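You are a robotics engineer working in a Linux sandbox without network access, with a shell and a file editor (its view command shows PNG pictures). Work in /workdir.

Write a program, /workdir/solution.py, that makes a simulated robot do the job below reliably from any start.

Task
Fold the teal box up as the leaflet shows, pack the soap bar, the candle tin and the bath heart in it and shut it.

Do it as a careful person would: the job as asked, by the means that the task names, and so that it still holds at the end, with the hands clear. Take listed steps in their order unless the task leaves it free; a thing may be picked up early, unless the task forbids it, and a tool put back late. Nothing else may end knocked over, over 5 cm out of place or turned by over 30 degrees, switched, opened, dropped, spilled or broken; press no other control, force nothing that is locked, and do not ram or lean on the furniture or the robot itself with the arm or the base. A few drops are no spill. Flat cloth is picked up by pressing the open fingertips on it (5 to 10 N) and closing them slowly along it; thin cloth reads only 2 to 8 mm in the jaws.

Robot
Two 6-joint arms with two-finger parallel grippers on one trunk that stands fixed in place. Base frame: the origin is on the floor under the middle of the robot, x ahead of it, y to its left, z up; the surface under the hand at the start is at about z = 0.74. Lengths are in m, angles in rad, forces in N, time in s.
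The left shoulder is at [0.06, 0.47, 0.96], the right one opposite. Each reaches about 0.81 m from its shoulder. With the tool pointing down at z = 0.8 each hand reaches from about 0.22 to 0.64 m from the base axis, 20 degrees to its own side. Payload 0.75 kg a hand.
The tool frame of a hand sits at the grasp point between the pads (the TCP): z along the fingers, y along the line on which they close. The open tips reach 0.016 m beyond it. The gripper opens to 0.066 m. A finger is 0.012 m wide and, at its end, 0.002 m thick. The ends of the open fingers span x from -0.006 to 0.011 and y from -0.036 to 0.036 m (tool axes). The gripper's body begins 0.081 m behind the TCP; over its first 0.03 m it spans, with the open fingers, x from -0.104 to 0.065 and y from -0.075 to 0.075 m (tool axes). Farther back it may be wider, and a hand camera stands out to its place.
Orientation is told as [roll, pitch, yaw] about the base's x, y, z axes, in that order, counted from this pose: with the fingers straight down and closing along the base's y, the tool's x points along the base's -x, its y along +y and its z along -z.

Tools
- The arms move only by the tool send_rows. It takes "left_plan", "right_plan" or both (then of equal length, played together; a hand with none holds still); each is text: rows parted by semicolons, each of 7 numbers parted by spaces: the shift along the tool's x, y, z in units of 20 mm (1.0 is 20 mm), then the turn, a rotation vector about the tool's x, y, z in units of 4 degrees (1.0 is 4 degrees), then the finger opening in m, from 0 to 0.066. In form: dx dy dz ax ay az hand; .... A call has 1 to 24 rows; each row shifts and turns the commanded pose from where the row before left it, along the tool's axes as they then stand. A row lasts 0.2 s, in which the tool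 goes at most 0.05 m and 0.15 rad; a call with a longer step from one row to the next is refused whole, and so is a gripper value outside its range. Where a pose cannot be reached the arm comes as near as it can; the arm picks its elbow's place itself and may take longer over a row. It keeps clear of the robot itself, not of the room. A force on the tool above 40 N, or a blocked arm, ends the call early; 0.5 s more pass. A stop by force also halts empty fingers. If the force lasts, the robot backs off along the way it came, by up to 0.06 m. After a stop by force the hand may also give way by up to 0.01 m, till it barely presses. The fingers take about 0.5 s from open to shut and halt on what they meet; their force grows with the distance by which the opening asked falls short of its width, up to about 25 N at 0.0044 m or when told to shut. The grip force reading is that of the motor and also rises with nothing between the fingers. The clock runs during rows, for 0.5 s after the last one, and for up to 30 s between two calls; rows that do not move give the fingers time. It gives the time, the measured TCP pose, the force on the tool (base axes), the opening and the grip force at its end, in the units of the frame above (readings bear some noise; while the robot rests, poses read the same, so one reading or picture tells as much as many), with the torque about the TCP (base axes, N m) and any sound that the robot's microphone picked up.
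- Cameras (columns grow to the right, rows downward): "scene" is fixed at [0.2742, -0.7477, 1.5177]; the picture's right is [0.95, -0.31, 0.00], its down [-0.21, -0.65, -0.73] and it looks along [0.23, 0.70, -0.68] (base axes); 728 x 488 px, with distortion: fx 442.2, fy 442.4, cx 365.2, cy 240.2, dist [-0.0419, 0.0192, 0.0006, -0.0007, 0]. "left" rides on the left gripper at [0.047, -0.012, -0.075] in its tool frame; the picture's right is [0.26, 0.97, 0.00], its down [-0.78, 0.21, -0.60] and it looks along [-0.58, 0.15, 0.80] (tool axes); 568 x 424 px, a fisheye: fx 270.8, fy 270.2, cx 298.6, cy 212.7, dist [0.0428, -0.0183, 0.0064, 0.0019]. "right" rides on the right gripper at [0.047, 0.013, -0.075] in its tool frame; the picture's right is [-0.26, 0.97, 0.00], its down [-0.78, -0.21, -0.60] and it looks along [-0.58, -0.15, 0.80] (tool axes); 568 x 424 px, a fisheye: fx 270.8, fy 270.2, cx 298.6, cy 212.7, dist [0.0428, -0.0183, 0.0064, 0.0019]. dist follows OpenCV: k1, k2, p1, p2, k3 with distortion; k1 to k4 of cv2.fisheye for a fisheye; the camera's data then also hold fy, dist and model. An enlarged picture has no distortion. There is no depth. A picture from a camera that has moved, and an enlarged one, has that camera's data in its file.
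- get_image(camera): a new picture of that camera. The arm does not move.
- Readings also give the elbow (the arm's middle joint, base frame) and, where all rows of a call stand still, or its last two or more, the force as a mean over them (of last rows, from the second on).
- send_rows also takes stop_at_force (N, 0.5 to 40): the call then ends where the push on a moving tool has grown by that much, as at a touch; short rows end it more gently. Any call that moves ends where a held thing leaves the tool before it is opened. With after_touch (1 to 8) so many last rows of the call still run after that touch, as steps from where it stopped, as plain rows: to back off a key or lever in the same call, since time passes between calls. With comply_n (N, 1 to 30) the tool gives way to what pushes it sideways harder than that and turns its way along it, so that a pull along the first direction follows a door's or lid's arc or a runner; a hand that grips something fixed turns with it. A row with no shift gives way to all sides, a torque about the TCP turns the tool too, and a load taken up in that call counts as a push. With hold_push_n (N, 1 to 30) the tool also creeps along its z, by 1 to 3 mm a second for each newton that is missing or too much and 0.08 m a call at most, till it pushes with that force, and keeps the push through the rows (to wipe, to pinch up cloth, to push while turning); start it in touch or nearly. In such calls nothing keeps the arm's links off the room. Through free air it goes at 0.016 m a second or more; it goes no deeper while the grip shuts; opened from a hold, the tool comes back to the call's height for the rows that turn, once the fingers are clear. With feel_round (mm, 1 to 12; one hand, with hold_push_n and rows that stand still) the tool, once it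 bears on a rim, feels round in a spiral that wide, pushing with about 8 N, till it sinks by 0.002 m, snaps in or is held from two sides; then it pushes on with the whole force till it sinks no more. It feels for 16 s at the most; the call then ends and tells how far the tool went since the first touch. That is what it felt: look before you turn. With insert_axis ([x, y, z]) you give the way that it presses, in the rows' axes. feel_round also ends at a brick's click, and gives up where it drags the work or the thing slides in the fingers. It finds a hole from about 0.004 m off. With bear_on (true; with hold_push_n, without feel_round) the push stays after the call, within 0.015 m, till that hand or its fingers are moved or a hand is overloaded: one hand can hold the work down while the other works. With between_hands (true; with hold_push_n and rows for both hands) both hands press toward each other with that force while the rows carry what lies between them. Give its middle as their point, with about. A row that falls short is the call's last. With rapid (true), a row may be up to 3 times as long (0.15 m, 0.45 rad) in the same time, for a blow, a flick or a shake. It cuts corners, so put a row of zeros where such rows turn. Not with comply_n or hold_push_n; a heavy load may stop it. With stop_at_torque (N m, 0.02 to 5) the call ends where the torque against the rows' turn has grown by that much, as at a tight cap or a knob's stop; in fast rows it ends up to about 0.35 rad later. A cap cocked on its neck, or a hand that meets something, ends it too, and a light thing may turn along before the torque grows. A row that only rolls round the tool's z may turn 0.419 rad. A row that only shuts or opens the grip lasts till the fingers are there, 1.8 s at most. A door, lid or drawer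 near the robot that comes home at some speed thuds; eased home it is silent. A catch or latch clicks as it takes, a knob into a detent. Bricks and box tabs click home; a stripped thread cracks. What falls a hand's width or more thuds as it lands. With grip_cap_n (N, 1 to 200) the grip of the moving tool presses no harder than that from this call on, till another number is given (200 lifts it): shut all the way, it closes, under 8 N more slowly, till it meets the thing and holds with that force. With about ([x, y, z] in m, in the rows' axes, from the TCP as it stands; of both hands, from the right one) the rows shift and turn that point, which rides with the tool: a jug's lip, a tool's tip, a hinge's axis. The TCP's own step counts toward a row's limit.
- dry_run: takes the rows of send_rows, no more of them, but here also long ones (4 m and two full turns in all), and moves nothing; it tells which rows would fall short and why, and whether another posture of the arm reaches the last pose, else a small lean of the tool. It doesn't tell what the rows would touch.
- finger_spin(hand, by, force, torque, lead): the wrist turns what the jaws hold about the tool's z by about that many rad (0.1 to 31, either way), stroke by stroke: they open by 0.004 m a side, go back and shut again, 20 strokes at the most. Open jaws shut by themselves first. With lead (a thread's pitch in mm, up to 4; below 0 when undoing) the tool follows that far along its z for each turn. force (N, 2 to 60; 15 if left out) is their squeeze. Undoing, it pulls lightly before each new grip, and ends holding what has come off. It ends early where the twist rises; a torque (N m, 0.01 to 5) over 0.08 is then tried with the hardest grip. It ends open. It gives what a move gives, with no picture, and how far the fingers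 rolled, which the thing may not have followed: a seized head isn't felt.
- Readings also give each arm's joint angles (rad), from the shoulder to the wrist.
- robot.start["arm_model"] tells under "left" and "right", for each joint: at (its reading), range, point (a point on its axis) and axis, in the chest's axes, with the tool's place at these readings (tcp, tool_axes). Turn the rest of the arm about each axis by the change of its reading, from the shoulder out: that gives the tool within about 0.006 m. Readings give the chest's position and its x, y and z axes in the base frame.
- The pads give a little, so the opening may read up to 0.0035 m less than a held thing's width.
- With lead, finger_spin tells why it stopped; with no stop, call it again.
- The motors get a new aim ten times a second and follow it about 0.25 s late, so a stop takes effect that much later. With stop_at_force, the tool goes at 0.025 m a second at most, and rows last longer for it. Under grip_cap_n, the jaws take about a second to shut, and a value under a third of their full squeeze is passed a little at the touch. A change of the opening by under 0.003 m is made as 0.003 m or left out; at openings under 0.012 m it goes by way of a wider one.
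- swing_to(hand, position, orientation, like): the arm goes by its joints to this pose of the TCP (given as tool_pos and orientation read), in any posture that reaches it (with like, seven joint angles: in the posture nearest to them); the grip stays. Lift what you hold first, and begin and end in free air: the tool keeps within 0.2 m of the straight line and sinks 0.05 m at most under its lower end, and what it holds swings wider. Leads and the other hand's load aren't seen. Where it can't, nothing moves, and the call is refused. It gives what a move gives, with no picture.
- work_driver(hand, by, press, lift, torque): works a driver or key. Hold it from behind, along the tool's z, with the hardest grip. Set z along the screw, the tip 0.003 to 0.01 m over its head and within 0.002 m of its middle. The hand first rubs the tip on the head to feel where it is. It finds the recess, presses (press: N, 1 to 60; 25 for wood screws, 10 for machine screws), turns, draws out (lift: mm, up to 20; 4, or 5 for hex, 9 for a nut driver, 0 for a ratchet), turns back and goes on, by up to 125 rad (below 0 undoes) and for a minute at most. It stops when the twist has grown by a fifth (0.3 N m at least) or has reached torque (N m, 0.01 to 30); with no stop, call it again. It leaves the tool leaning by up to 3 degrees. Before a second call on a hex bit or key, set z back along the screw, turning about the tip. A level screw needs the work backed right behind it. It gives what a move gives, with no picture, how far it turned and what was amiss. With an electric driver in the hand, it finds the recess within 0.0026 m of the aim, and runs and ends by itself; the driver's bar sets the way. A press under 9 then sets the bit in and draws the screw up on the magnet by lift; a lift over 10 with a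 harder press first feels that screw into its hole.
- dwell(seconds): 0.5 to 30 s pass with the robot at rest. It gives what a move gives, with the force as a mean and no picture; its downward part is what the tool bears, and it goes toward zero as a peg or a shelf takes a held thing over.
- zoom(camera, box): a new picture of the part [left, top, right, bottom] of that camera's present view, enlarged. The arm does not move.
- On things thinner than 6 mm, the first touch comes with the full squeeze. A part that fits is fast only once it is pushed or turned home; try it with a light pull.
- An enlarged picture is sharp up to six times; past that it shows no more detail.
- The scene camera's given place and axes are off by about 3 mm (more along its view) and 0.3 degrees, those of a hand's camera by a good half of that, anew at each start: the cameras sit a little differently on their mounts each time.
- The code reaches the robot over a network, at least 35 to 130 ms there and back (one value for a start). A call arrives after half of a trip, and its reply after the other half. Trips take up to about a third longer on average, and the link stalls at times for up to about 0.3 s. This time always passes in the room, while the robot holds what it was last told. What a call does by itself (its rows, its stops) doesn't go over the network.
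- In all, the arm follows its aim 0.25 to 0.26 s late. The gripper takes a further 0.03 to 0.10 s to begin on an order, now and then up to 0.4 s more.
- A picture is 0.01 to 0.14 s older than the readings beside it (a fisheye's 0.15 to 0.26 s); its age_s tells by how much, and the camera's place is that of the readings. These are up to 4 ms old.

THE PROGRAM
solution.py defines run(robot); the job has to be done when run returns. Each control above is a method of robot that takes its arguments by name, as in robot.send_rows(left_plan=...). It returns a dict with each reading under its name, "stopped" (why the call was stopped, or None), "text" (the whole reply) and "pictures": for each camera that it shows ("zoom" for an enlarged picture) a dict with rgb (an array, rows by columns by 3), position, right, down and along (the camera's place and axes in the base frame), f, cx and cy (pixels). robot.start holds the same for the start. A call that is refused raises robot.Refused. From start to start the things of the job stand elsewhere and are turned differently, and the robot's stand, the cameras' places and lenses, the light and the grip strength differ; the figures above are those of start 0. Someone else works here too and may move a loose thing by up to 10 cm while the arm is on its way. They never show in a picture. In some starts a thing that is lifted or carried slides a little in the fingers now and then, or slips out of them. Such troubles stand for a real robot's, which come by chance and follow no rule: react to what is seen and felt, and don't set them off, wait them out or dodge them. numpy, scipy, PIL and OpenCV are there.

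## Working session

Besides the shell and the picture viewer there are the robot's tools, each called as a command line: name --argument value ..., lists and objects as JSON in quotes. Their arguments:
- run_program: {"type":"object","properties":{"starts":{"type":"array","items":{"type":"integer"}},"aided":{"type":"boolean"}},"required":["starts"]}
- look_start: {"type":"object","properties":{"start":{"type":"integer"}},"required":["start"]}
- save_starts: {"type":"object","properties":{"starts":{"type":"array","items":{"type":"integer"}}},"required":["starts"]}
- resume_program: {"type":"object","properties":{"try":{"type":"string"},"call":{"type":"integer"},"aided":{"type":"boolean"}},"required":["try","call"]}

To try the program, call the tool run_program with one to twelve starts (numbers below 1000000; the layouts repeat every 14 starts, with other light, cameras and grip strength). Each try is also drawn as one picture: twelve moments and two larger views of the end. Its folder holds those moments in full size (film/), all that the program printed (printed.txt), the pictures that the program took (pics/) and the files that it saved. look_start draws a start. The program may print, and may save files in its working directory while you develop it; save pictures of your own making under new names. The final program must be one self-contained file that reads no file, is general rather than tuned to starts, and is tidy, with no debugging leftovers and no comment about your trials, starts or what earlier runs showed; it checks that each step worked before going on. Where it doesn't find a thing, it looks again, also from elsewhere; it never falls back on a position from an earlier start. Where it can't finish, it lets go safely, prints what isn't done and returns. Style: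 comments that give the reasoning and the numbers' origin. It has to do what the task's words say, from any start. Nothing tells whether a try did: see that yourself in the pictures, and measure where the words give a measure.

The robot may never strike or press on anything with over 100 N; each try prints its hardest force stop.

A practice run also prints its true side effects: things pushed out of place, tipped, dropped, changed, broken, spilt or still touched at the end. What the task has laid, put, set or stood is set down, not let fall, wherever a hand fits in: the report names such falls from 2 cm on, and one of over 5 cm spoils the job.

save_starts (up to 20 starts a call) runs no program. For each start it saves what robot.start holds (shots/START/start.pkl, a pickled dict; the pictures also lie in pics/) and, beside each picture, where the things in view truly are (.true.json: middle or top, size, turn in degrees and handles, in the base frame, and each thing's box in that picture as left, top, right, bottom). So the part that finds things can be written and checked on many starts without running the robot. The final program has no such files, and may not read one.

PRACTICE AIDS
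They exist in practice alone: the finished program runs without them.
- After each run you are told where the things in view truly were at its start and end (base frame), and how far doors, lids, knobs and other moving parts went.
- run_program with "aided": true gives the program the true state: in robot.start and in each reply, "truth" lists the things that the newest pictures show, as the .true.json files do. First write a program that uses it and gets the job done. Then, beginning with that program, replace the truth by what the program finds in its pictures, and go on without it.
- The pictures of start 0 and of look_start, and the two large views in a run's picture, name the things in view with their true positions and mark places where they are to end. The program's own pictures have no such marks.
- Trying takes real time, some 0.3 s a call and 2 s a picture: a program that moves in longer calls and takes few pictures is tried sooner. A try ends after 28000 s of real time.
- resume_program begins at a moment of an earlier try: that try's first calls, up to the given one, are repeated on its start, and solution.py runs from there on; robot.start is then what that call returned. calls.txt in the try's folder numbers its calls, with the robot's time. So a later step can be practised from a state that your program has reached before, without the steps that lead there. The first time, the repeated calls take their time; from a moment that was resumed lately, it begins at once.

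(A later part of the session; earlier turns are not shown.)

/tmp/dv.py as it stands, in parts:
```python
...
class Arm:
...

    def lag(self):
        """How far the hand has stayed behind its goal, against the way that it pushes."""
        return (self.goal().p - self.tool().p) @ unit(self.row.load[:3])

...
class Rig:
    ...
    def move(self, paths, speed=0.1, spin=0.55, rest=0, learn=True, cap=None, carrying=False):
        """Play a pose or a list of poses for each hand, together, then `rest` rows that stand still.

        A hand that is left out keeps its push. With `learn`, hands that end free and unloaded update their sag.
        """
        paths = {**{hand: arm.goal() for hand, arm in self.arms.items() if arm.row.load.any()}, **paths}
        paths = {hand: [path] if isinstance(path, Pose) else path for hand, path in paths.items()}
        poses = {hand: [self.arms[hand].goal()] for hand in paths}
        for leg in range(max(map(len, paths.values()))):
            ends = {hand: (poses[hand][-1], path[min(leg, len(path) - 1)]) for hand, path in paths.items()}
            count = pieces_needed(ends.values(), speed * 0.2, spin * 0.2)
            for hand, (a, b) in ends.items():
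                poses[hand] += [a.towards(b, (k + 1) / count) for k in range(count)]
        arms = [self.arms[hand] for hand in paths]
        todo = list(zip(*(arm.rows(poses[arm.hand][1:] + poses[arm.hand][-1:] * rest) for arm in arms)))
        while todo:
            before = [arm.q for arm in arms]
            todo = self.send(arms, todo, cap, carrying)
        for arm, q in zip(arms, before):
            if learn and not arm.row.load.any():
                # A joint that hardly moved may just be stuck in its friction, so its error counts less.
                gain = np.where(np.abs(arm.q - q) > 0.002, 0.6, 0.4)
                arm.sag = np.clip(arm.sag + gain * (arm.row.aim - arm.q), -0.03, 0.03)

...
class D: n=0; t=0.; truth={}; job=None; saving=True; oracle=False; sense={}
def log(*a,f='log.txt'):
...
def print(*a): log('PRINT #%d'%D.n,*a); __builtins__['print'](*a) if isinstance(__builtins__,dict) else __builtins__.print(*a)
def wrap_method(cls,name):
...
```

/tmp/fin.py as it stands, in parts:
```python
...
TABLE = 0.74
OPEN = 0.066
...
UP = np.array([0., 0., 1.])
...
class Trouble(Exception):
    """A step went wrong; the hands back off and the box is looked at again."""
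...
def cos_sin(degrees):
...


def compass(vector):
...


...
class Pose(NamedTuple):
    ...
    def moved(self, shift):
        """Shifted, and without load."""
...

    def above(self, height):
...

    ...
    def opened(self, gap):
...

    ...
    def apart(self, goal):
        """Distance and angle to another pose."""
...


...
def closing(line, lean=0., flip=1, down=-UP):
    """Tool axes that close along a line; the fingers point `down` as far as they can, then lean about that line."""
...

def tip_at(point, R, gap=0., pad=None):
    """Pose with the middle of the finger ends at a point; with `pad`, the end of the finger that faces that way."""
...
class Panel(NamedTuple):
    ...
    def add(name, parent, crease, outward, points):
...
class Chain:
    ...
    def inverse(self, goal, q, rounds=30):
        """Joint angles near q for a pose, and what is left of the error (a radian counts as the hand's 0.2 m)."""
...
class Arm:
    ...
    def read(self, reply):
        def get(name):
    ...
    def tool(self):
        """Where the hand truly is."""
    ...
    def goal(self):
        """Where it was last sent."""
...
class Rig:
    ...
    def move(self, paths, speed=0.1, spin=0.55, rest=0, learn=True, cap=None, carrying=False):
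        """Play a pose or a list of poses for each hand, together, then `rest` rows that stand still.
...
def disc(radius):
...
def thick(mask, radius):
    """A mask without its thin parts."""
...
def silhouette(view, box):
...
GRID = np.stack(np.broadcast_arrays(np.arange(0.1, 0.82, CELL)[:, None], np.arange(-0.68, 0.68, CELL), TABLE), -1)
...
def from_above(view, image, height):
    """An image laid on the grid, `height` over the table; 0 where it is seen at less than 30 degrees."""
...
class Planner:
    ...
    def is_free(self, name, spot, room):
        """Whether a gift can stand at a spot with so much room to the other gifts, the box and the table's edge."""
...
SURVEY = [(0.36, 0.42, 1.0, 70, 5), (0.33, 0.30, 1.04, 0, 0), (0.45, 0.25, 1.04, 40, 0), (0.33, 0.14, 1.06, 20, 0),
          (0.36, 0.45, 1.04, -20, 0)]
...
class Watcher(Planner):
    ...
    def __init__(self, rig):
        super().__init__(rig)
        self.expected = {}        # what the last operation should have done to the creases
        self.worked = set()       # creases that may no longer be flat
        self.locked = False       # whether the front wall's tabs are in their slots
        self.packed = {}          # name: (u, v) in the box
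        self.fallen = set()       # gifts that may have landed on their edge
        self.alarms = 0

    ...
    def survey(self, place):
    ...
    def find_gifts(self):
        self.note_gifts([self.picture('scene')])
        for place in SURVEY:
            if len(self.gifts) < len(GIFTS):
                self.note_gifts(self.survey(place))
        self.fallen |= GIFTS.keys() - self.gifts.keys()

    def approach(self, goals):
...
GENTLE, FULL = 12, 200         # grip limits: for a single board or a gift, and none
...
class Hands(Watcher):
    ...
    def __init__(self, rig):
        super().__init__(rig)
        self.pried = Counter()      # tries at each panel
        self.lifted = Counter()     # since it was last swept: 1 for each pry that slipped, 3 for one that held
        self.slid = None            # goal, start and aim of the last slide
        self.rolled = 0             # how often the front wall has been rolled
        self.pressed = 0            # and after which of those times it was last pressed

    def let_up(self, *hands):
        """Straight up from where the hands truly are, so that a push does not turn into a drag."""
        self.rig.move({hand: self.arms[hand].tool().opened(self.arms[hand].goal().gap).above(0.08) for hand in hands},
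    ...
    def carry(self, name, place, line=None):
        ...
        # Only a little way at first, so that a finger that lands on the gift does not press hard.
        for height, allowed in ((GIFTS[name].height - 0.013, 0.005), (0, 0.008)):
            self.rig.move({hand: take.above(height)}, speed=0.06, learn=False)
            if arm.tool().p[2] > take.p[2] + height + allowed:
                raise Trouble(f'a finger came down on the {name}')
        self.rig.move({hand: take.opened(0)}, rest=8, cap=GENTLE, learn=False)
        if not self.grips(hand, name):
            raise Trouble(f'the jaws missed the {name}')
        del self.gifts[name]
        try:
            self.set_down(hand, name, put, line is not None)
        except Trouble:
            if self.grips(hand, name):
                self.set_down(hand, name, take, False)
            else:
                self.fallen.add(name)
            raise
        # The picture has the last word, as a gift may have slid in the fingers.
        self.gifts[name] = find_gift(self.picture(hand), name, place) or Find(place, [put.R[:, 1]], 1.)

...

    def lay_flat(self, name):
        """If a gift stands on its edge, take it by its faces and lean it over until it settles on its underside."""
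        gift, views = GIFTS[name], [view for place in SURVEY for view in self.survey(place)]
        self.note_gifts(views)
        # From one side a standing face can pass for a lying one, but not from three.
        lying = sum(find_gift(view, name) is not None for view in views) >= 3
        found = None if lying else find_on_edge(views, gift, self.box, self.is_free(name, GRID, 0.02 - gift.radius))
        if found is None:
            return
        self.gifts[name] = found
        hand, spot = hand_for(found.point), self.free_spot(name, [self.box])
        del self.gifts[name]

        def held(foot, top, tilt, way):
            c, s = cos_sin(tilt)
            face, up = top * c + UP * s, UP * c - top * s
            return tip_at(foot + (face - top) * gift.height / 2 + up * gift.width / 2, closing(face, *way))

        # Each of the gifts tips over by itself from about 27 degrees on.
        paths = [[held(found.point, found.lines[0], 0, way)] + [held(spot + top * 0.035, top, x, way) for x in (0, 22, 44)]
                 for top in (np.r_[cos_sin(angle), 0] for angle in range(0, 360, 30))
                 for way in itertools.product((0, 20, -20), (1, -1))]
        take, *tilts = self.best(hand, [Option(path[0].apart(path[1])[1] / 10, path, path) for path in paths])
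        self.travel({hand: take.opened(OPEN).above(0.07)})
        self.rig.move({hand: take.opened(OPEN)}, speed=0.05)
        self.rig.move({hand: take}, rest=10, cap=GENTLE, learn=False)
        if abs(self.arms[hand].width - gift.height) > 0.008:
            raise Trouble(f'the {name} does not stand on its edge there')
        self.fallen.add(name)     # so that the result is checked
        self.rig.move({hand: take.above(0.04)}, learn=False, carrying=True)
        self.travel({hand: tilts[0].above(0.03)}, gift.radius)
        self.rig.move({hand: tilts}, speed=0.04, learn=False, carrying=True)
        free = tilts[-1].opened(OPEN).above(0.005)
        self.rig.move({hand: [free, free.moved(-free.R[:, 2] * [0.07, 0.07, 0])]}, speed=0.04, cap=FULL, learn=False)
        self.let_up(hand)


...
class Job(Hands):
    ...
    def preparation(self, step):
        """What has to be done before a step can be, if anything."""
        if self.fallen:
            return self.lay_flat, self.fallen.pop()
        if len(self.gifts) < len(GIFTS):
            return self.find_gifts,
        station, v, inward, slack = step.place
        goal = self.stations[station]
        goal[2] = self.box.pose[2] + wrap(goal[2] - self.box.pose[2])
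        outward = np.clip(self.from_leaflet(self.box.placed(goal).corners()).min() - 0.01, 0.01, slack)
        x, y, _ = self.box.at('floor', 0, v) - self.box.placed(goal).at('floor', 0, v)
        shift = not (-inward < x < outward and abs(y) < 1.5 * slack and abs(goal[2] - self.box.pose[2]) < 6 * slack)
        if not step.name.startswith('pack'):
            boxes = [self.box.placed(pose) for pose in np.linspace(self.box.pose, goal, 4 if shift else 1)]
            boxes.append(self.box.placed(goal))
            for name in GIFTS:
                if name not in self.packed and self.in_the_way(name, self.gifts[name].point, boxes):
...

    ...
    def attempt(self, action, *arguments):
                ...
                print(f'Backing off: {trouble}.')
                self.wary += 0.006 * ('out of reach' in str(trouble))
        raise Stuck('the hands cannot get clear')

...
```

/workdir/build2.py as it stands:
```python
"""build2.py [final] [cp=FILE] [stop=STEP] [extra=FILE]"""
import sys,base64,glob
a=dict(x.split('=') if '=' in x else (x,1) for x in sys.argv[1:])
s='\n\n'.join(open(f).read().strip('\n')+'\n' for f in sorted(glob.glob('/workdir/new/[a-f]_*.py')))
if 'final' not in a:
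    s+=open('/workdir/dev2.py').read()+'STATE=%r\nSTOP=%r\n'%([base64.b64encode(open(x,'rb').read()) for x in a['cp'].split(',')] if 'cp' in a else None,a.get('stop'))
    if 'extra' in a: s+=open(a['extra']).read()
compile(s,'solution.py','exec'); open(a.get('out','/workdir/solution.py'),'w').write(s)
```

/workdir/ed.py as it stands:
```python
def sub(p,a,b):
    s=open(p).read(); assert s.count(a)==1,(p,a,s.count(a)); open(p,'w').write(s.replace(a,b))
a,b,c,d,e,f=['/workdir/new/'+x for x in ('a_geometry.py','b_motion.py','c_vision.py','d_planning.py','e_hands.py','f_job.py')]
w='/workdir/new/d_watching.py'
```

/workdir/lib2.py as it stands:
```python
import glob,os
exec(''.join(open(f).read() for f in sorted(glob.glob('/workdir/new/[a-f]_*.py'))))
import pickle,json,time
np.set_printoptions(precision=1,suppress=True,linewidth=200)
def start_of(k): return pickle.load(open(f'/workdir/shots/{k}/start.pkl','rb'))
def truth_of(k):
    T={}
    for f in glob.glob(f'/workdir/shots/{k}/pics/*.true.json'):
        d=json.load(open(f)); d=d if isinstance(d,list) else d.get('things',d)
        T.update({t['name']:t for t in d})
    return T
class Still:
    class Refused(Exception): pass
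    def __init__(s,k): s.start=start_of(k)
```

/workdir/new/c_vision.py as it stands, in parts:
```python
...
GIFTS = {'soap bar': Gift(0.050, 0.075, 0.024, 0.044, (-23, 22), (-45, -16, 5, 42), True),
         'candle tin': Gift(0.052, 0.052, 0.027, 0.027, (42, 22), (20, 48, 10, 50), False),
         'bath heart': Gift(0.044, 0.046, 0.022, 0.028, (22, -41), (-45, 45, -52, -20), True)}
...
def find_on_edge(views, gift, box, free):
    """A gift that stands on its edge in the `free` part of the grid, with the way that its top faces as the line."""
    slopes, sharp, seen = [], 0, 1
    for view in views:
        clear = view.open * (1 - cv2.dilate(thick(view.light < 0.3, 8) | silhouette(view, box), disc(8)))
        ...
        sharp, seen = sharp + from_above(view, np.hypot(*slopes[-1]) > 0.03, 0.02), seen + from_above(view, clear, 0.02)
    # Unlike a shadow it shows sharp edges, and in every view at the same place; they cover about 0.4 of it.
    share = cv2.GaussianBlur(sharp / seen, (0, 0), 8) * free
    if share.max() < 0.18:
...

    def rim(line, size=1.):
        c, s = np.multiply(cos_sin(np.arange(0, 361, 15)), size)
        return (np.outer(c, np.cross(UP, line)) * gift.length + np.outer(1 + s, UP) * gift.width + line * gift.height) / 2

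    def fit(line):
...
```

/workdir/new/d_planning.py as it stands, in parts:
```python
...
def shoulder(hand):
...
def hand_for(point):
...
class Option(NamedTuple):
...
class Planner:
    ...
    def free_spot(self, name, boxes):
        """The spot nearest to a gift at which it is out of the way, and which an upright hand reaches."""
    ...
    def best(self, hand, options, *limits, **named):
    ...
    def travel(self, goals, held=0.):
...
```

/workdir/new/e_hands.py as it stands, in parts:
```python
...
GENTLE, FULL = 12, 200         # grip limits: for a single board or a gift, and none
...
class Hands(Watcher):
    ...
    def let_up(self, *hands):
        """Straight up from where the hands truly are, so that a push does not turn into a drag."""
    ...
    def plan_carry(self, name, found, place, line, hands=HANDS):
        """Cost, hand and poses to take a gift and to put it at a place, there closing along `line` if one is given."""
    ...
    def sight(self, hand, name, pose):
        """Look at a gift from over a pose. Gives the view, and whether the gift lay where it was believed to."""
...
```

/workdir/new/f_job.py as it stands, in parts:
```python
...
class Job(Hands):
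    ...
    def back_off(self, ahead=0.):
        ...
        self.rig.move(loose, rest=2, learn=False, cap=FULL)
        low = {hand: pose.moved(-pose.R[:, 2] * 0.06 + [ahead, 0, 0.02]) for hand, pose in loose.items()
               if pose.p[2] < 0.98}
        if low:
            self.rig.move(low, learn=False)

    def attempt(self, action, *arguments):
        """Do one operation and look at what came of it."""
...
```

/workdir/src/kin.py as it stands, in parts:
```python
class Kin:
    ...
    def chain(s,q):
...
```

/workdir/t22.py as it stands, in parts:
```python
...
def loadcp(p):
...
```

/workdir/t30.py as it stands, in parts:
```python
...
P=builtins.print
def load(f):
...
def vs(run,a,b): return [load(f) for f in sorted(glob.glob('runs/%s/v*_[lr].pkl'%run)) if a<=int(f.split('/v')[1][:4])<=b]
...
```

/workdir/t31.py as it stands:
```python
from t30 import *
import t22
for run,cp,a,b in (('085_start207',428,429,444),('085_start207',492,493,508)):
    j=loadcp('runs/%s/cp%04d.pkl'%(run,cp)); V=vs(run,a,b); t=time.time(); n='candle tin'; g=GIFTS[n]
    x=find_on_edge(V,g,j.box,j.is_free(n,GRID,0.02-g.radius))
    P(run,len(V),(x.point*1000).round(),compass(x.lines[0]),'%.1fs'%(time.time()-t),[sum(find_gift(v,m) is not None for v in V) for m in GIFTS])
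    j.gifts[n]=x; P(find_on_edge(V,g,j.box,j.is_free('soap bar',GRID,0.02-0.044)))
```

```bash
cd /workdir && cat > /tmp/e5.py <<'EOF'
from ed import *
sub(c,"share = cv2.GaussianBlur(sharp / seen, (0, 0), 8) * free","share = cv2.GaussianBlur(sharp / seen * free, (0, 0), 8)")
EOF
PYTHONPATH=. python3 /tmp/e5.py; python3 t31.py
cat > exp/k2.py <<'EOF'
def stand(job,name,spot,aside,sense):
    g=GIFTS[name]; hand=hand_for(job.gifts[name].point); rig=job.rig
    def grip(point,line,lean,flip): return tip_at(point,closing(line,lean,flip))
    def plan():
        F=job.gifts[name]; out=np.r_[cos_sin(compass(spot-shoulder(hand))+90),0]
        lines=[F.lines[0]*sense] if name=='bath heart' else F.lines+[-x for x in F.lines]
        opts=[[grip(F.point+UP*g.height/2,l,a,fl),grip(spot+UP*(g.length/2+0.001),np.r_[cos_sin(y),0],a+90,fl)] for l in lines for a in (-45,-35,-55,-25,-65) for fl in (1,-1) for y in range(0,360,30)]
        opts=[[p.moved(p.R[:,2]*0.007) for p in o] for o in opts]
        return job.best(hand,[Option(0,o,o) for o in opts],touch=(name,))
    _,_,t,_=job.plan_carry(name,job.gifts[name],spot,None,[hand]); job.sight(hand,name,t)
    take,put=plan()
    job.travel({hand:take.opened(OPEN).above(0.07)}); rig.move({hand:take.opened(OPEN).above(0.03)}); rig.move({hand:take.opened(OPEN)}); rig.move({hand:take},rest=8,cap=20,learn=False); del job.gifts[name]
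    rig.move({hand:take.above(0.07)}); job.travel({hand:put.above(0.05)},0.03); rig.move({hand:put},speed=0.04,rest=2); rig.move({hand:put.opened(OPEN)},rest=4,cap=FULL); job.let_up(hand)
    # turn it about the vertical (and the soap on to its long side)
    n=np.cross(UP,put.R[:,1]); m=np.r_[cos_sin(aside),0]; soap=name=='soap bar'
    opts=[[grip(spot+UP*g.length/2,n*s,a,fl),grip(spot+UP*(g.width/2+0.001),m*s*k,a+90*soap,fl)] for s in (1,-1) for k in ((1,-1) if soap else (1,)) for a in ((-45,-35,-55,-25,-65) if soap else (0,20,-20)) for fl in (1,-1)]
    take,put=job.best(hand,[Option(0,o,o) for o in opts])
    job.travel({hand:take.opened(OPEN).above(0.08)}); rig.move({hand:take.opened(OPEN)}); rig.move({hand:take},rest=10,cap=20,learn=False); log('   regrip w %.0f'%(job.arms[hand].width*1000))
    rig.move({hand:take.above(0.05)}); job.travel({hand:put.above(0.05)},0.03); rig.move({hand:put},speed=0.04,rest=2); rig.move({hand:put.opened(OPEN)},rest=4,cap=FULL); job.let_up(hand)
def truth(job,name):
    t=D.truth.get(name); log('   truth',name,t and np.array(t['centre'])*1000)
_foe=find_on_edge
def find_on_edge(*a):
    x=_foe(*a); log('   on edge',x and (x.point[:2]*1000,round(compass(x.lines[0])))); return x
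def patch(job):
    job.fallen=set()
    for name,aside,sense in TESTS:
        job.attempt(job.carry,name,np.r_[0.45,0.38*np.sign(job.gifts[name].point[1]),TABLE]) if 0 else None
        spot=job.free_spot(name,[job.box])
        job.attempt(partial(stand,job),name,spot,aside,sense); job.gifts.pop(name,None)
        for k in range(3):
            job.fallen=set(); job.attempt(job.lay_flat,name); truth(job,name)
            if not job.fallen: break
        if name not in job.gifts: job.attempt(job.find_gifts)
        if name not in job.gifts: TESTS[:]=[t if t[0]!=name else ('skip',0,0) for t in TESTS]
    raise SystemExit
TESTS=[('candle tin',0,1),('candle tin',90,1),('candle tin',200,1),('soap bar',90,1),('bath heart',60,1),('candle tin',290,1)]
EOF
sed -i "s/^        job.attempt(job.carry,name,np.r_.*/        if name=='skip': continue/" exp/k2.py; python3 build2.py cp=runs/085_start207/cp0391.pkl extra=exp/k2.py
```

```text
085_start207 10 [ 555. -245.  740.] -140.0 2.0s [6, 0, 4]
Find(point=array([0.5, 0.1, 0.7]), lines=[array([-0.8,  0.6,  0. ])], range=1.0)
085_start207 10 [ 551. -247.  740.] -180.0 1.4s [6, 0, 4]
Find(point=array([0.5, 0.1, 0.7]), lines=[array([-0.6,  0.8,  0. ])], range=1.0)
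```

resume_program --try "085_start207" --call 391 --aided true

```text
start 207: the program ran to its end; ended at 1599 s after 331 calls; force stops 0; side effects: none; picture: runs/088_start207/film.png
truly, at the start (base frame, m): teal box middle [0.44, -0.056, 0.741], turned -7.0 degrees; soap bar middle [0.328, 0.366, 0.752], turned -107.0 degrees; teal box inside top [0.441, -0.054, 0.743], turned -7.0 degrees; candle tin middle [0.587, -0.309, 0.753], turned 100.0 degrees; bath heart middle [0.482, 0.382, 0.751], turned 118.0 degrees; teal box left lid wing middle [0.369, 0.188, 0.741], turned to 0.0 degrees (shut 90.0, open 0.0); teal box lid middle [0.469, 0.171, 0.741], turned to 0.0 degrees (shut 90.0, open 0.0); teal box left side middle [0.329, -0.042, 0.741], turned to 0.0 degrees (shut 90.0, open 0.0); teal box left front ear middle [0.314, -0.159, 0.741], turned to -0.0 degrees (shut 90.0, open 0.0); teal box lid flap middle [0.483, 0.278, 0.741], turned to 0.0 degrees (shut 90.0, open 0.0); teal box front wall middle [0.426, -0.172, 0.741], turned to -0.0 degrees (shut 90.0, open 0.0); teal box left back ear middle [0.344, 0.074, 0.741], turned to 0.0 degrees (shut 90.0, open 0.0); teal box wall top middle [0.422, -0.201, 0.741], turned to -0.0 degrees (shut 90.0, open 0.0); teal box back wall middle [0.455, 0.06, 0.741], turned to -0.0 degrees (shut 90.0, open 0.0); teal box inner wall middle [0.418, -0.229, 0.741], turned to 0.0 degrees (shut 90.0, open 0.0); teal box right lid wing middle [0.571, 0.162, 0.741], turned to 0.0 degrees (shut 90.0, open 0.0)
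truly, at the end (base frame, m): 
truly, parts that move: teal box left lid wing turns from 90 (shut) to 0 (open) degrees: 0 at the start, -0.1 to 161.2 on the way, 88.8 at the end; teal box lid turns from 90 (shut) to 0 (open) degrees: 0 at the start, -0.1 to 20 on the way, 6.1 at the end; teal box left side turns from 90 (shut) to 0 (open) degrees: 0 at the start, 0 to 155.1 on the way, 90.1 at the end; teal box left front ear turns from 90 (shut) to 0 (open) degrees: -0 at the start, -59.3 to 172 on the way, 89.6 at the end; teal box lid flap turns from 90 (shut) to 0 (open) degrees: 0 at the start, -22.1 to 120.2 on the way, 64.1 at the end; teal box front wall turns from 90 (shut) to 0 (open) degrees: -0 at the start, -0.1 to 90.6 on the way, 89.5 at the end; teal box left back ear turns from 90 (shut) to 0 (open) degrees: 0 at the start, -59.2 to 172 on the way, 92.3 at the end; teal box wall top turns from 90 (shut) to 0 (open) degrees: -0 at the start, -0 to 97.7 on the way, 93.6 at the end
Backing off: stopped in row 1 (right hand): the held thing left the tool; the commanded pose is now the measured one.
Backing off: the candle tin does not stand on its edge there.
Backing off: stopped in row 15 (left hand): the held thing left the tool; the commanded pose is now the measured one.
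```

```bash
cd /workdir && cat runs/088_start207/log.txt | sed 's/(3[0-9][0-9],[-0-9]*,[-0-9.]*) w[0-9.]*\( e([^)]*)\)\?//' | cut -c1-150
```

```text
#391 pack the soap bar  candle tin [ 580.  -312.    42.4]
PRINT #400 Backing off: stopped in row 1 (right hand): the held thing left the tool; the commanded pose is now the measured one.
  look #406 905s  soap(327,567)e4 bath(449,555)e13 candle(572,-315)e6
#406 pack the soap bar lay_flat candle tin
   on edge (array([ 562., -298.]), -60)
PRINT #424 Backing off: the candle tin does not stand on its edge there.
  look #429 952s  soap(326,566)e5 bath(452,554)e11 candle(561,-294)e5
   truth candle tin [ 566. -296.  753.]
#429 pack the soap bar  candle tin [ 564.  -296.    42.4]
   regrip w 26
  look #455 1006s  soap(326,566)e5 bath(452,554)e11
#455 pack the soap bar lay_flat candle tin
   on edge (array([ 539., -294.]), 90)
  look #481 1058s  soap(327,566)e4 bath(451,554)e11 candle(537,-300)e6
   truth candle tin [ 542. -303.  753.]
#481 pack the soap bar lay_flat candle tin
  look #499 1092s 
   truth candle tin [ 542. -303.  753.]
#499 pack the soap bar  candle tin [ 532.  -296.    42.4]
   regrip w 26
  look #523 1146s  soap(327,565)e4 bath(450,557)e12
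#523 pack the soap bar lay_flat candle tin
   on edge (array([ 529., -286.]), -160)
  look #550 1211s  soap(327,566)e4 bath(452,556)e10 candle(529,-278)e6
   truth candle tin [ 534. -280.  753.]
#550 pack the soap bar lay_flat candle tin
  look #568 1253s 
   truth candle tin [ 534. -280.  753.]
#568 pack the soap bar  soap bar [324.  568.   42.4]
   plan stand:2595 l rolled_wrist=-0.08 wrist_flip=-0.50
   regrip w 23
PRINT #588 Backing off: stopped in row 15 (left hand): the held thing left the tool; the commanded pose is now the measured one.
  look #594 1320s  bath(452,555) candle(529,-277)
#594 pack the soap bar lay_flat soap bar
  look #612 1358s  bath(452,555) candle(529,-278) soap(327,514)
   truth soap bar [331. 566. 752.]
#612 pack the soap bar  bath heart [452.  552.   42.4]
   regrip w 21
  look #635 1409s  candle(529,-277) soap(327,514)
#635 pack the soap bar lay_flat bath heart
  look #653 1447s  candle(529,-278) soap(327,514) bath(458,553)
   truth bath heart [462. 557. 751.]
#653 pack the soap bar  candle tin [ 532.  -280.    42.4]
   plan stand:2595 r rolled_wrist=0.27 wrist_flip=-0.22
   regrip w 26
  look #678 1508s  soap(327,514) bath(458,553)
#678 pack the soap bar lay_flat candle tin
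   on edge (array([ 536., -277.]), -70)
  look #704 1562s  soap(327,514) bath(458,553) candle(534,-282)
   truth candle tin [ 534. -280.  753.]
#704 pack the soap bar lay_flat candle tin
  look #722 1599s 
   truth candle tin [ 534. -280.  753.]
stopped on purpose
end #722 1599 s {('fold the sideR', 'preparing'): 4, 'fold the sideR': 3}
```

```bash
cd /workdir && ls runs/088_start207/v059[5-9]* runs/088_start207/v063[6-9]* runs/088_start207/v064[0-9]_l*; python3 view2.py 3 568 plain run=088_start207 596 637 649
```

```text
runs/088_start207/v0596_l.pkl
runs/088_start207/v0597_r.pkl
runs/088_start207/v0599_l.pkl
runs/088_start207/v0637_l.pkl
runs/088_start207/v0638_r.pkl
runs/088_start207/v0640_l.pkl
runs/088_start207/v0643_l.pkl
runs/088_start207/v0646_l.pkl
runs/088_start207/v0649_l.pkl
```

View /workdir/pics/s.png

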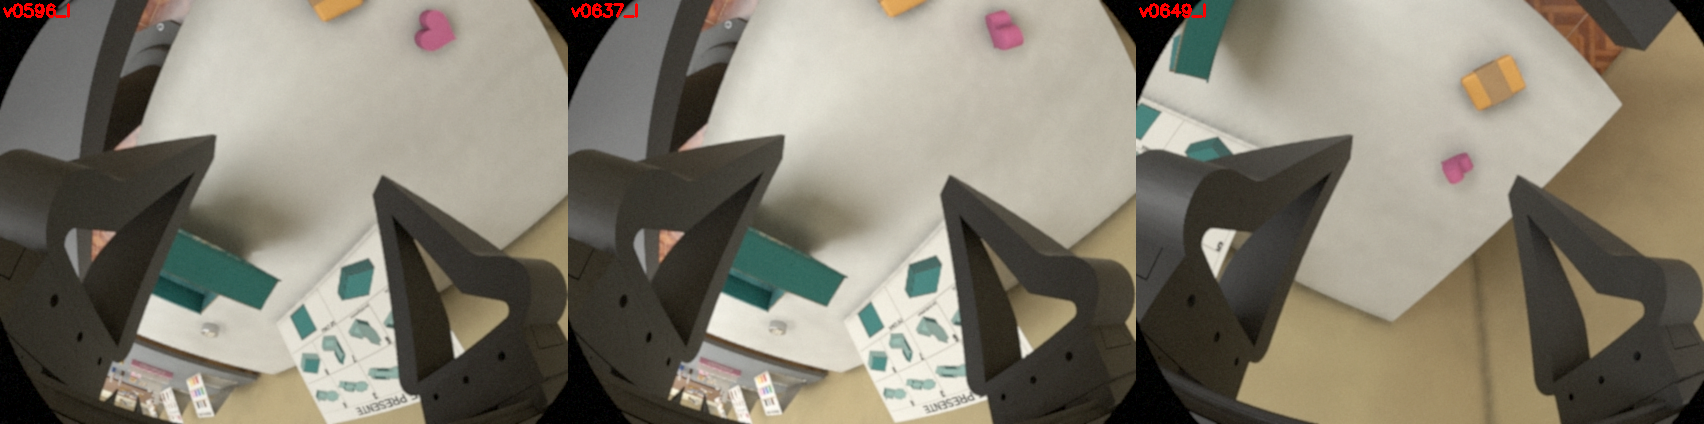

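```bash
cd /workdir && cat > /tmp/e6.py <<'EOF'
from ed import *
sub(f, '''        if self.fallen:
            return self.lay_flat, self.fallen.pop()
''', '''        if self.fallen and self.troubles > 1:
            return self.lay_flat, self.fallen
''')
sub(f, '''                self.wary += 0.006''', '''                self.troubles += 1
                self.wary += 0.006''')
sub(w, '''        self.fallen = set()       # gifts that may have landed on their edge
''', '')
sub(w, '''        self.fallen |= GIFTS.keys() - self.gifts.keys()
''', '''        if len(self.gifts) < len(GIFTS):
            raise Trouble('a gift is not to be seen')
''')
sub(e, '''        self.pressed = 0            # and after which of those times it was last pressed
''', '''        self.pressed = 0            # and after which of those times it was last pressed
        self.fallen = None          # a gift that has slipped out of the fingers and has not been taken again
        self.troubles = 0           # how many operations have failed from that fall on
''')
sub(e, "                self.fallen.add(name)\n", "                self.fallen, self.troubles = name, 0\n")
sub(e, '''        del self.gifts[name]
        try:
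''', '''        del self.gifts[name]
        if name == self.fallen:
            self.fallen = None
        try:
''')
s=open(e).read(); s=s[:s.index('    def lay_flat')]+'''    def lay_flat(self, name):
        """A fallen gift that cannot be found or taken may stand on its edge: take it by its faces and lean it over."""
        gift, views = GIFTS[name], [view for place in SURVEY for view in self.survey(place)]
        found = find_on_edge(views, gift, self.box, self.is_free(name, GRID, 0.02 - gift.radius))
        self.troubles = 1
        if found is None:
            return

        def held(foot, top, tilt, way):
            c, s = cos_sin(tilt)
            face, up = top * c + UP * s, UP * c - top * s
            return tip_at(foot + (face - top) * gift.height / 2 + up * gift.width / 2, closing(face, *way))

        self.gifts[name] = found
        hand, spot = hand_for(found.point), self.free_spot(name, [self.box])
        # It is first turned to where the hand can lean; from about 27 degrees on it tips over by itself.
        paths = [[held(found.point, *found.lines, 0, way)] + [held(spot + top * 0.035, top, x, way) for x in (0, 22, 44)]
                 for top in (np.r_[cos_sin(angle), 0] for angle in range(0, 360, 30))
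                 for way in itertools.product((0, 20, -20), (1, -1))]
        take, *tilts = self.best(hand, [Option(x[0].apart(x[1])[1] / 10, x, x) for x in paths], touch=(name,))
        self.travel({hand: take.opened(OPEN).above(0.07)})
        self.rig.move({hand: take.opened(OPEN)}, speed=0.05)
        self.rig.move({hand: take}, rest=10, cap=GENTLE, learn=False)
        release = [take.opened(OPEN)]
        if abs(self.arms[hand].width - gift.height) < 0.008:
            del self.gifts[name]
            self.rig.move({hand: take.above(0.04)}, learn=False, carrying=True)
            self.travel({hand: tilts[0].above(0.03)}, gift.radius)
            self.rig.move({hand: tilts}, speed=0.04, learn=False, carrying=True)
            # Drawn away level, the lower finger lets it down gently.
            release = [tilts[-1].opened(OPEN).moved(UP * 0.005 - tilts[-1].R[:, 2] * [x, x, 0]) for x in (0, 0.07)]
        self.rig.move({hand: release}, speed=0.04, rest=2, cap=FULL, learn=False)
        self.let_up(hand)
'''
open(e,'w').write(s)
EOF
PYTHONPATH=. python3 /tmp/e6.py && python3 build2.py final out=/tmp/fin.py && python3 lint.py; awk 'length>120{print FILENAME": "FNR}' new/*.py
cat > t32.py <<'EOF'
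from t30 import *
for run,cp,a,b in (('085_start207',428,429,444),('088_start207',455,456,471)):
    j=loadcp('runs/%s/cp%04d.pkl'%(run,cp)); V=vs(run,a,b); n='candle tin'; g=GIFTS[n]; free=j.is_free(n,GRID,0.02-g.radius)
    parts=[];seen=1
    for view in V:
        clear = view.open * (1 - cv2.dilate(thick(view.light < 0.3, 8) | silhouette(view, j.box), disc(8)))
        parts.append(from_above(view, np.hypot(*np.gradient(np.log(view.light + 0.1)) * clear) > 0.03, 0.02)); seen=seen+from_above(view, clear, 0.02)
    sh=cv2.GaussianBlur(sum(parts)/seen*free,(0,0),8)
    for k in range(3):
        i=np.unravel_index(sh.argmax(),sh.shape); P(run,'%.2f'%sh[i],GRID[i]*1000,'seen',seen[i],[round(float(cv2.GaussianBlur(p,(0,0),8)[i]),2) for p in parts]); sh=sh*(np.linalg.norm(GRID-GRID[i],axis=-1)>0.06)
EOF
python3 t32.py
```

```text
unused run
2434 lines
new/c_vision.py: 483
new/e_hands.py: 697
085_start207 0.45 [ 552. -248.  740.] seen 5.0 [0.0, 0.65, 0.0, 0.57, 0.02, 0.45, 0.0, 0.1, 0.0, 0.59]
085_start207 0.23 [474. 150. 740.] seen 2.0 [0.44, 0.0, 0.0, 0.0, 0.0, 0.0, 0.0, 0.0, 0.12, 0.0]
085_start207 0.17 [ 728. -582.  740.] seen 5.0 [0.0, 0.16, 0.0, 0.41, 0.0, 0.44, 0.0, 0.0, 0.0, 0.2]
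088_start207 0.39 [ 548. -288.  740.] seen 5.0 [0.0, 0.44, 0.01, 0.51, 0.11, 0.47, 0.0, 0.0, 0.0, 0.44]
088_start207 0.22 [472. 148. 740.] seen 2.0 [0.42, 0.0, 0.0, 0.01, 0.0, 0.0, 0.0, 0.0, 0.11, 0.0]
088_start207 0.17 [ 728. -582.  740.] seen 5.0 [0.0, 0.15, 0.0, 0.38, 0.0, 0.41, 0.0, 0.0, 0.0, 0.21]
```

```bash
cd /workdir && cat > /tmp/e7.py <<'EOF'
from ed import *
sub(c,"slopes, sharp, seen = [], 0, 1\n","slopes, sharp, seen = [], 0, 2     # so that a single view counts for little\n")
sub(c,"they cover about 0.4 of it.","it scores about 0.35.")
sub(c,"""        return (np.outer(c, np.cross(UP, line)) * gift.length + np.outer(1 + s, UP) * gift.width + line * gift.height) / 2
""","""        face = np.outer(c, np.cross(UP, line)) * gift.length + np.outer(1 + s, UP) * gift.width
        return (face + line * gift.height) / 2
""")
sub(e,"""        paths = [[held(found.point, *found.lines, 0, way)] + [held(spot + top * 0.035, top, x, way) for x in (0, 22, 44)]
""","""        paths = [[held(found.point, *found.lines, 0, way), *(held(spot + top * 0.035, top, x, way) for x in (0, 22, 44))]
""".replace('0.035','0.03'))
EOF
PYTHONPATH=. python3 /tmp/e7.py; awk 'length>120{print FILENAME": "FNR}' new/*.py
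cat > t33.py <<'EOF'
from t30 import *
j=loadcp('runs/088_start207/cp0635.pkl'); V=vs('088_start207',636,651); n='bath heart'; g=GIFTS[n]
x=find_on_edge(V,g,j.box,j.is_free(n,GRID,0.02-g.radius)); P(x and (x.point*1000,compass(x.lines[0])))
EOF
python3 t33.py
python3 - <<'EOF'
s=open('/workdir/exp/k2.py').read(); s=s[:s.index('def patch')]+'''def patch(job): job.fallen=None; job.troubles=0
TODO={'soap bar':(80,1),'candle tin':(330,1),'bath heart':(140,1)}
@wrap_method(Job,'pack')
def _(old,self,name):
    if name not in TODO: return old(self,name)
    p=self.gifts[name].point; self.gifts[name]=self.gifts[name]._replace(point=np.r_[0.42,0.36*np.sign(p[1]),TABLE]); spot=self.free_spot(name,[self.box]); self.gifts[name]=self.gifts[name]._replace(point=p)
    self.fallen,self.troubles=name,1; stand(self,name,spot,*TODO.pop(name))
'''
open('/workdir/exp/k3.py','w').write(s)
EOF
python3 build2.py cp=runs/085_start200/cp0353.pkl extra=exp/k3.py stop="pack the bath heart"
```

```text
(array([452., 549., 740.]), np.float64(70.0))
```

resume_program --try "085_start200" --call 353

```text
start 200: the program ran to its end; ended at 827 s after 20 calls; force stops 1, the hardest at 58 N; side effects: gift soap is still touched; picture: runs/089_start200/film.png
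truly, at the start (base frame, m): teal box middle [0.368, -0.004, 0.741], turned 178.0 degrees; soap bar middle [0.3, 0.245, 0.752], turned 112.0 degrees; teal box inside top [0.368, -0.006, 0.743], turned 178.0 degrees; candle tin middle [0.528, -0.404, 0.753], turned 135.0 degrees; bath heart middle [0.546, 0.358, 0.751], turned 119.0 degrees; teal box inner wall middle [0.374, 0.171, 0.741], turned to 0.0 degrees (shut 90.0, open 0.0); teal box wall top middle [0.373, 0.142, 0.741], turned to -0.0 degrees (shut 90.0, open 0.0); teal box front wall middle [0.372, 0.113, 0.741], turned to -0.0 degrees (shut 90.0, open 0.0); teal box left front ear middle [0.484, 0.11, 0.741], turned to -0.0 degrees (shut 90.0, open 0.0); teal box right front ear middle [0.26, 0.117, 0.741], turned to -0.0 degrees (shut 90.0, open 0.0); teal box right back ear middle [0.252, -0.117, 0.741], turned to 0.0 degrees (shut 90.0, open 0.0); teal box right side middle [0.256, 0.0, 0.741], turned to 0.0 degrees (shut 90.0, open 0.0); teal box back wall middle [0.364, -0.121, 0.741], turned to -0.0 degrees (shut 90.0, open 0.0); teal box right lid wing middle [0.259, -0.233, 0.741], turned to 0.0 degrees (shut 90.0, open 0.0); teal box lid middle [0.361, -0.233, 0.741], turned to 0.0 degrees (shut 90.0, open 0.0); teal box left side middle [0.48, -0.008, 0.741], turned to 0.0 degrees (shut 90.0, open 0.0)
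truly, at the end (base frame, m): teal box middle [0.372, 0.017, 0.741], turned -178.0 degrees; soap bar middle [0.415, 0.388, 0.777], turned -25.0 degrees; teal box inside top [0.372, 0.015, 0.743], turned -178.0 degrees; candle tin middle [0.528, -0.404, 0.753], turned 135.0 degrees; bath heart middle [0.546, 0.358, 0.751], turned 119.0 degrees; teal box lid flap middle [0.379, -0.239, 0.907], turned to 63.6 degrees (shut 90.0, open 0.0); teal box front wall middle [0.37, 0.108, 0.767], turned to 89.5 degrees (shut 90.0, open 0.0); teal box wall top middle [0.37, 0.105, 0.792], turned to 94.8 degrees (shut 90.0, open 0.0); teal box inner wall middle [0.37, 0.101, 0.767], turned to 84.4 degrees (shut 90.0, open 0.0); teal box lid middle [0.378, -0.181, 0.83], turned to 5.7 degrees (shut 90.0, open 0.0); teal box right lid wing middle [0.295, -0.172, 0.847], turned to 89.0 degrees (shut 90.0, open 0.0); teal box left lid wing middle [0.46, -0.168, 0.847], turned to 89.3 degrees (shut 90.0, open 0.0); teal box left side middle [0.458, 0.019, 0.767], turned to 91.4 degrees (shut 90.0, open 0.0); teal box right side middle [0.286, 0.014, 0.767], turned to 90.3 degrees (shut 90.0, open 0.0); teal box back wall middle [0.375, -0.096, 0.757], turned to 36.2 degrees (shut 90.0, open 0.0); teal box left back ear middle [0.432, -0.07, 0.766], turned to 89.2 degrees (shut 90.0, open 0.0)
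truly, parts that move: teal box inner wall turns from 90 (shut) to 0 (open) degrees: 0 at the start, 0 to 109.3 on the way, 84.4 at the end; teal box wall top turns from 90 (shut) to 0 (open) degrees: -0 at the start, -0 to 98.4 on the way, 94.8 at the end; teal box front wall turns from 90 (shut) to 0 (open) degrees: -0 at the start, -0.1 to 90.7 on the way, 89.5 at the end; teal box left front ear turns from 90 (shut) to 0 (open) degrees: -0 at the start, -74.1 to 170.6 on the way, 89.6 at the end; teal box right front ear turns from 90 (shut) to 0 (open) degrees: -0 at the start, -70.5 to 172 on the way, 89.6 at the end; teal box right back ear turns from 90 (shut) to 0 (open) degrees: 0 at the start, -70.5 to 172 on the way, 92.3 at the end; teal box right side turns from 90 (shut) to 0 (open) degrees: 0 at the start, 0 to 158.4 on the way, 90.3 at the end; teal box back wall turns from 90 (shut) to 0 (open) degrees: -0 at the start, -0.7 to 37.6 on the way, 36.2 at the end
Backing off: stopped in row 2 (left hand): the force on the tool passed its limit at 58 N (the readings are from after the stop); the commanded pose is now the measured one.
Backing off: the left hand cannot reach its goal.
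Backing off: the left hand cannot reach its goal.
Backing off: the left hand cannot reach its goal.
Backing off: the left hand cannot reach its goal.
stuck the hands cannot get clear
```

```bash
cd /workdir && cat runs/089_start200/log.txt | sed 's/(3[0-9][0-9],[-0-9]*,[-0-9.]*) w[0-9.]*\( e([^)]*)\)\?//' | cut -c1-130
```

```text
#353 pack the soap bar 
   plan stand:2599 l straight_wrist=0.22 wrist_flip=-0.30 table=0.02
PRINT #369 Backing off: stopped in row 2 (left hand): the force on the tool passed its limit at 58 N (the readings are from after 
PRINT #370 Backing off: the left hand cannot reach its goal.
PRINT #371 Backing off: the left hand cannot reach its goal.
PRINT #372 Backing off: the left hand cannot reach its goal.
PRINT #373 Backing off: the left hand cannot reach its goal.
PRINT #373 stuck the hands cannot get clear
end #373 826 s {'fold the sideL': 3}
```

```bash
cd /workdir && grep '^#36[5-9]\|^#37' runs/089_start200/moves.txt | cut -c1-120; cat > exp/k4.py <<'EOF'
def run(robot):
    s=robot.start; print(np.degrees(s['left_joint angles']).round(), s['left_tool_pos'], np.degrees(s['left_orientation']).round())
EOF
python3 build2.py extra=exp/k4.py; tail -3 runs/089_start200/calls.txt | cut -c1-300
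```

```text
#365 let_up:1513 | l uvz [ -54 -320  112] err [ 0 -1 -2] F [ 3  0 -2] w 66.1 sq 0
#367 travel:1317 | l uvz [ -61 -329  118] err [2 1 0] F [-5  3  1] w 66.1 sq 0
#368 stand:2600 | l uvz [ -70 -326   77] err [11 -2 40] F [-2  1 39] w 66.1 sq 0
#369 stand:2600 | l uvz [ -71 -329   78] err [0 0 0] F [1 0 4] w 58.8 sq 0
#370 back_off:2373 | l uvz [ -69 -329   70] err [-2  0 -8] F [ 2 -1  3] w 65.8 sq 0 | r uvz [ 21 399 293] err [0 0 0] F 
#370 back_off:2377 | l uvz [ -69 -329   70] err [-2  0 -8] F [ 2 -1  3] w 65.8 sq 0
#371 back_off:2373 | l uvz [ -68 -330   59] err [ -1   2 -11] F [-1  0  1] w 65.8 sq 0 | r uvz [ 21 400 293] err [ 0 -1 
#371 back_off:2377 | l uvz [ -68 -330   59] err [ -1   2 -11] F [-1  0  1] w 65.8 sq 0
#372 back_off:2373 | l uvz [ -66 -331   49] err [ -2   1 -10] F [0 0 2] w 65.8 sq 0 | r uvz [ 21 401 293] err [0 0 0] F 
#372 back_off:2377 | l uvz [ -66 -331   49] err [ -2   1 -10] F [0 0 2] w 65.8 sq 0
#373 back_off:2373 | l uvz [ -64 -333   38] err [ -2   2 -10] F [2 0 1] w 65.8 sq 0 | r uvz [ 21 402 293] err [ 0 -1  0]
#373 back_off:2377 | l uvz [ -64 -333   38] err [ -2   2 -10] F [2 0 1] w 65.8 sq 0
371 824.2 s send_rows
372 825.3 s send_rows
373 826.5 s send_rows
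```

```bash
cd /workdir && cat > /tmp/e8.py <<'EOF'
from ed import *
sub(b,'''    def lag(self):
''','''    def nearest_to(self, pose):
        """As near to a pose as the joints allow."""
        return self.chain.pose(self.chain.inverse(pose, self.q + self.offset)[0]).opened(pose.gap)

    def lag(self):
''')
sub(b,"""            if learn and not arm.row.load.any():
""","""            blocked = arm.goal().apart(arm.tool())[0] > 0.02
            if learn and not blocked and not arm.row.load.any():
""")
sub(f,"""        low = {hand: pose.moved(-pose.R[:, 2] * 0.06 + [ahead, 0, 0.02]) for hand, pose in loose.items()
               if pose.p[2] < 0.98}
""","""        low = {hand: self.arms[hand].nearest_to(pose.moved(-pose.R[:, 2] * 0.06 + [ahead, 0, 0.02]))
               for hand, pose in loose.items() if pose.p[2] < 0.98}
""")
EOF
PYTHONPATH=. python3 /tmp/e8.py; grep -h '^#[1-6] ' runs/085_start20[0-5]/moves.txt | cut -c1-130 | head -8
cat > t34.py <<'EOF'
from t22 import *
j=loadcp('runs/085_start200/cp0353.pkl'); a=j.arms['left']; rng=np.random.default_rng(0); out=[]
while len(out)<150:
    q=rng.uniform(a.chain.limits[:,0],a.chain.limits[:,1]); p=a.chain.pose(q)
    if not(0.2<p.p[0]<0.65 and 0.74<p.p[2]<0.95 and p.R[2,2]<-0.5 and q[4]>0.2 and q[2]>0.45): continue
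    g=p.moved(-p.R[:,2]*0.06+[0,0,0.02]); a.q=q-a.offset
    if a.chain.inverse(g,q)[1]>0.004: n=a.nearest_to(g); out.append((*n.apart(g),n.p[2]-p.p[2]))
builtins.print(np.percentile(np.array(out)*[1000,57.3,1000],[0,10,50,90,100],axis=0).round())
EOF
python3 t34.py
```

```text
#2 travel:1263 | l uvz [  18 -215  243] err [-1 -1 -1] F [ 3 -2  0] w 66.1 sq 0 | r uvz [  1 278 242] err [-2  0 -1] F [3 2 1] w 6
#6 calibrate:1326 | l uvz [  44 -100  143] err [ 1  1 -1] F [-1  2  0] w 66.1 sq 0 | r uvz [ 36 202 144] err [-1  0  0] F [1 0 2] 
#2 travel:1263 | l uvz [  27 -221  243] err [ 0  0 -1] F [ 3 -3  1] w 66.0 sq 0 | r uvz [-201  215  243] err [-1  1 -1] F [3 2 0] 
#6 calibrate:1326 | l uvz [  15 -115  143] err [ 1  2 -1] F [-2  3  0] w 66.0 sq 0 | r uvz [-126  156  144] err [ 0 -2  1] F [ 0 -
#2 travel:1263 | l uvz [ -23 -161  243] err [-1  0 -1] F [ 3 -1  1] w 66.0 sq 0 | r uvz [-57 332 241] err [-1  0 -3] F [2 1 1] w 6
#6 calibrate:1326 | l uvz [  11 -102  143] err [ 1  2 -1] F [0 1 2] w 66.0 sq 0 | r uvz [ -7 199 145] err [-1  1  1] F [-2 -3 -1] 
#2 travel:1263 | l uvz [  45 -173  242] err [-1  0 -2] F [ 2 -2  0] w 66.0 sq 0 | r uvz [-29 314 243] err [-1  0 -1] F [ 0  1 -1] 
#6 calibrate:1326 | l uvz [ 63 -93 143] err [1 0 0] F [-1  1  1] w 66.0 sq 0 | r uvz [ 17 204 144] err [0 1 1] F [-2 -3  0] w 66.0
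[[  0.   0.  13.]
 [  0.   1.  44.]
 [ 15.  10.  61.]
 [ 49.  32.  76.]
 [101.  69. 156.]]
```

```bash
cd /workdir && cat > /tmp/e9.py <<'EOF'
from ed import *
sub(b,"""\"\"\"As near to a pose as the joints allow.\"\"\"
        return self.chain.pose(self.chain.inverse(pose, self.q + self.offset)[0])""","""\"\"\"About as near to a pose close by as the joints allow.\"\"\"
        return self.chain.pose(self.chain.inverse(pose, self.q + self.offset, 2)[0])""")
EOF
PYTHONPATH=. python3 /tmp/e9.py; python3 t34.py; sed -i "s/^TODO=.*/TODO={'candle tin':(330,1),'bath heart':(140,1)}/" exp/k3.py; python3 build2.py cp=runs/085_start200/cp0353.pkl extra=exp/k3.py stop="pack the bath heart"
```

```text
[[  0.   0.  -3.]
 [  3.   1.  31.]
 [ 26.   7.  53.]
 [ 50.  20.  76.]
 [101.  39. 158.]]
```

resume_program --try "085_start200" --call 353

```text
start 200: the program ran to its end; ended at 1147 s after 206 calls; force stops 0; side effects: none; picture: runs/090_start200/film.png
truly, at the start (base frame, m): teal box middle [0.368, -0.004, 0.741], turned 178.0 degrees; soap bar middle [0.3, 0.245, 0.752], turned 112.0 degrees; teal box inside top [0.368, -0.006, 0.743], turned 178.0 degrees; candle tin middle [0.528, -0.404, 0.753], turned 135.0 degrees; bath heart middle [0.546, 0.358, 0.751], turned 119.0 degrees; teal box inner wall middle [0.374, 0.171, 0.741], turned to 0.0 degrees (shut 90.0, open 0.0); teal box wall top middle [0.373, 0.142, 0.741], turned to -0.0 degrees (shut 90.0, open 0.0); teal box front wall middle [0.372, 0.113, 0.741], turned to -0.0 degrees (shut 90.0, open 0.0); teal box left front ear middle [0.484, 0.11, 0.741], turned to -0.0 degrees (shut 90.0, open 0.0); teal box right front ear middle [0.26, 0.117, 0.741], turned to -0.0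 degrees (shut 90.0, open 0.0); teal box right back ear middle [0.252, -0.117, 0.741], turned to 0.0 degrees (shut 90.0, open 0.0); teal box right side middle [0.256, 0.0, 0.741], turned to 0.0 degrees (shut 90.0, open 0.0); teal box back wall middle [0.364, -0.121, 0.741], turned to -0.0 degrees (shut 90.0, open 0.0); teal box right lid wing middle [0.259, -0.233, 0.741], turned to 0.0 degrees (shut 90.0, open 0.0); teal box lid middle [0.361, -0.233, 0.741], turned to 0.0 degrees (shut 90.0, open 0.0); teal box left side middle [0.48, -0.008, 0.741], turned to 0.0 degrees (shut 90.0, open 0.0)
truly, at the end (base frame, m): teal box middle [0.372, 0.017, 0.741], turned -179.0 degrees; soap bar middle [0.396, -0.006, 0.755], turned 91.0 degrees; teal box inside top [0.372, 0.015, 0.743], turned -179.0 degrees; candle tin middle [0.333, -0.012, 0.756], turned -74.0 degrees; bath heart middle [0.356, 0.06, 0.754], turned -44.0 degrees; teal box lid flap middle [0.379, -0.232, 0.915], turned to 63.6 degrees (shut 90.0, open 0.0); teal box wall top middle [0.37, 0.105, 0.792], turned to 94.7 degrees (shut 90.0, open 0.0); teal box front wall middle [0.37, 0.108, 0.767], turned to 89.5 degrees (shut 90.0, open 0.0); teal box inner wall middle [0.37, 0.101, 0.767], turned to 84.4 degrees (shut 90.0, open 0.0); teal box lid middle [0.377, -0.177, 0.834], turned to 6.0 degrees (shut 90.0, open 0.0); teal box right lid wing middle [0.295, -0.167, 0.851], turned to 89.0 degrees (shut 90.0, open 0.0); teal box left lid wing middle [0.459, -0.163, 0.851], turned to 89.3 degrees (shut 90.0, open 0.0); teal box right side middle [0.286, 0.014, 0.767], turned to 90.3 degrees (shut 90.0, open 0.0); teal box left side middle [0.458, 0.019, 0.767], turned to 91.4 degrees (shut 90.0,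 open 0.0); teal box right back ear middle [0.317, -0.072, 0.767], turned to 92.3 degrees (shut 90.0, open 0.0); teal box left back ear middle [0.432, -0.071, 0.766], turned to 89.2 degrees (shut 90.0, open 0.0)
truly, parts that move: teal box inner wall turns from 90 (shut) to 0 (open) degrees: 0 at the start, 0 to 84.4 on the way, 84.4 at the end; teal box wall top turns from 90 (shut) to 0 (open) degrees: -0 at the start, -0 to 94.8 on the way, 94.7 at the end; teal box front wall turns from 90 (shut) to 0 (open) degrees: -0 at the start, -0 to 89.5 on the way, 89.5 at the end; teal box left front ear turns from 90 (shut) to 0 (open) degrees: -0 at the start, -0 to 89.6 on the way, 89.6 at the end; teal box right front ear turns from 90 (shut) to 0 (open) degrees: -0 at the start, -0 to 89.6 on the way, 89.6 at the end; teal box right back ear turns from 90 (shut) to 0 (open) degrees: 0 at the start, 0 to 92.3 on the way, 92.3 at the end; teal box right side turns from 90 (shut) to 0 (open) degrees: 0 at the start, 0 to 90.3 on the way, 90.3 at the end; teal box back wall turns from 90 (shut) to 0 (open) degrees: -0 at the start, -0 to 38.5 on the way, 38.5 at the end
Backing off: a gift is not to be seen.
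Backing off: the bath heart is not where it was.
```

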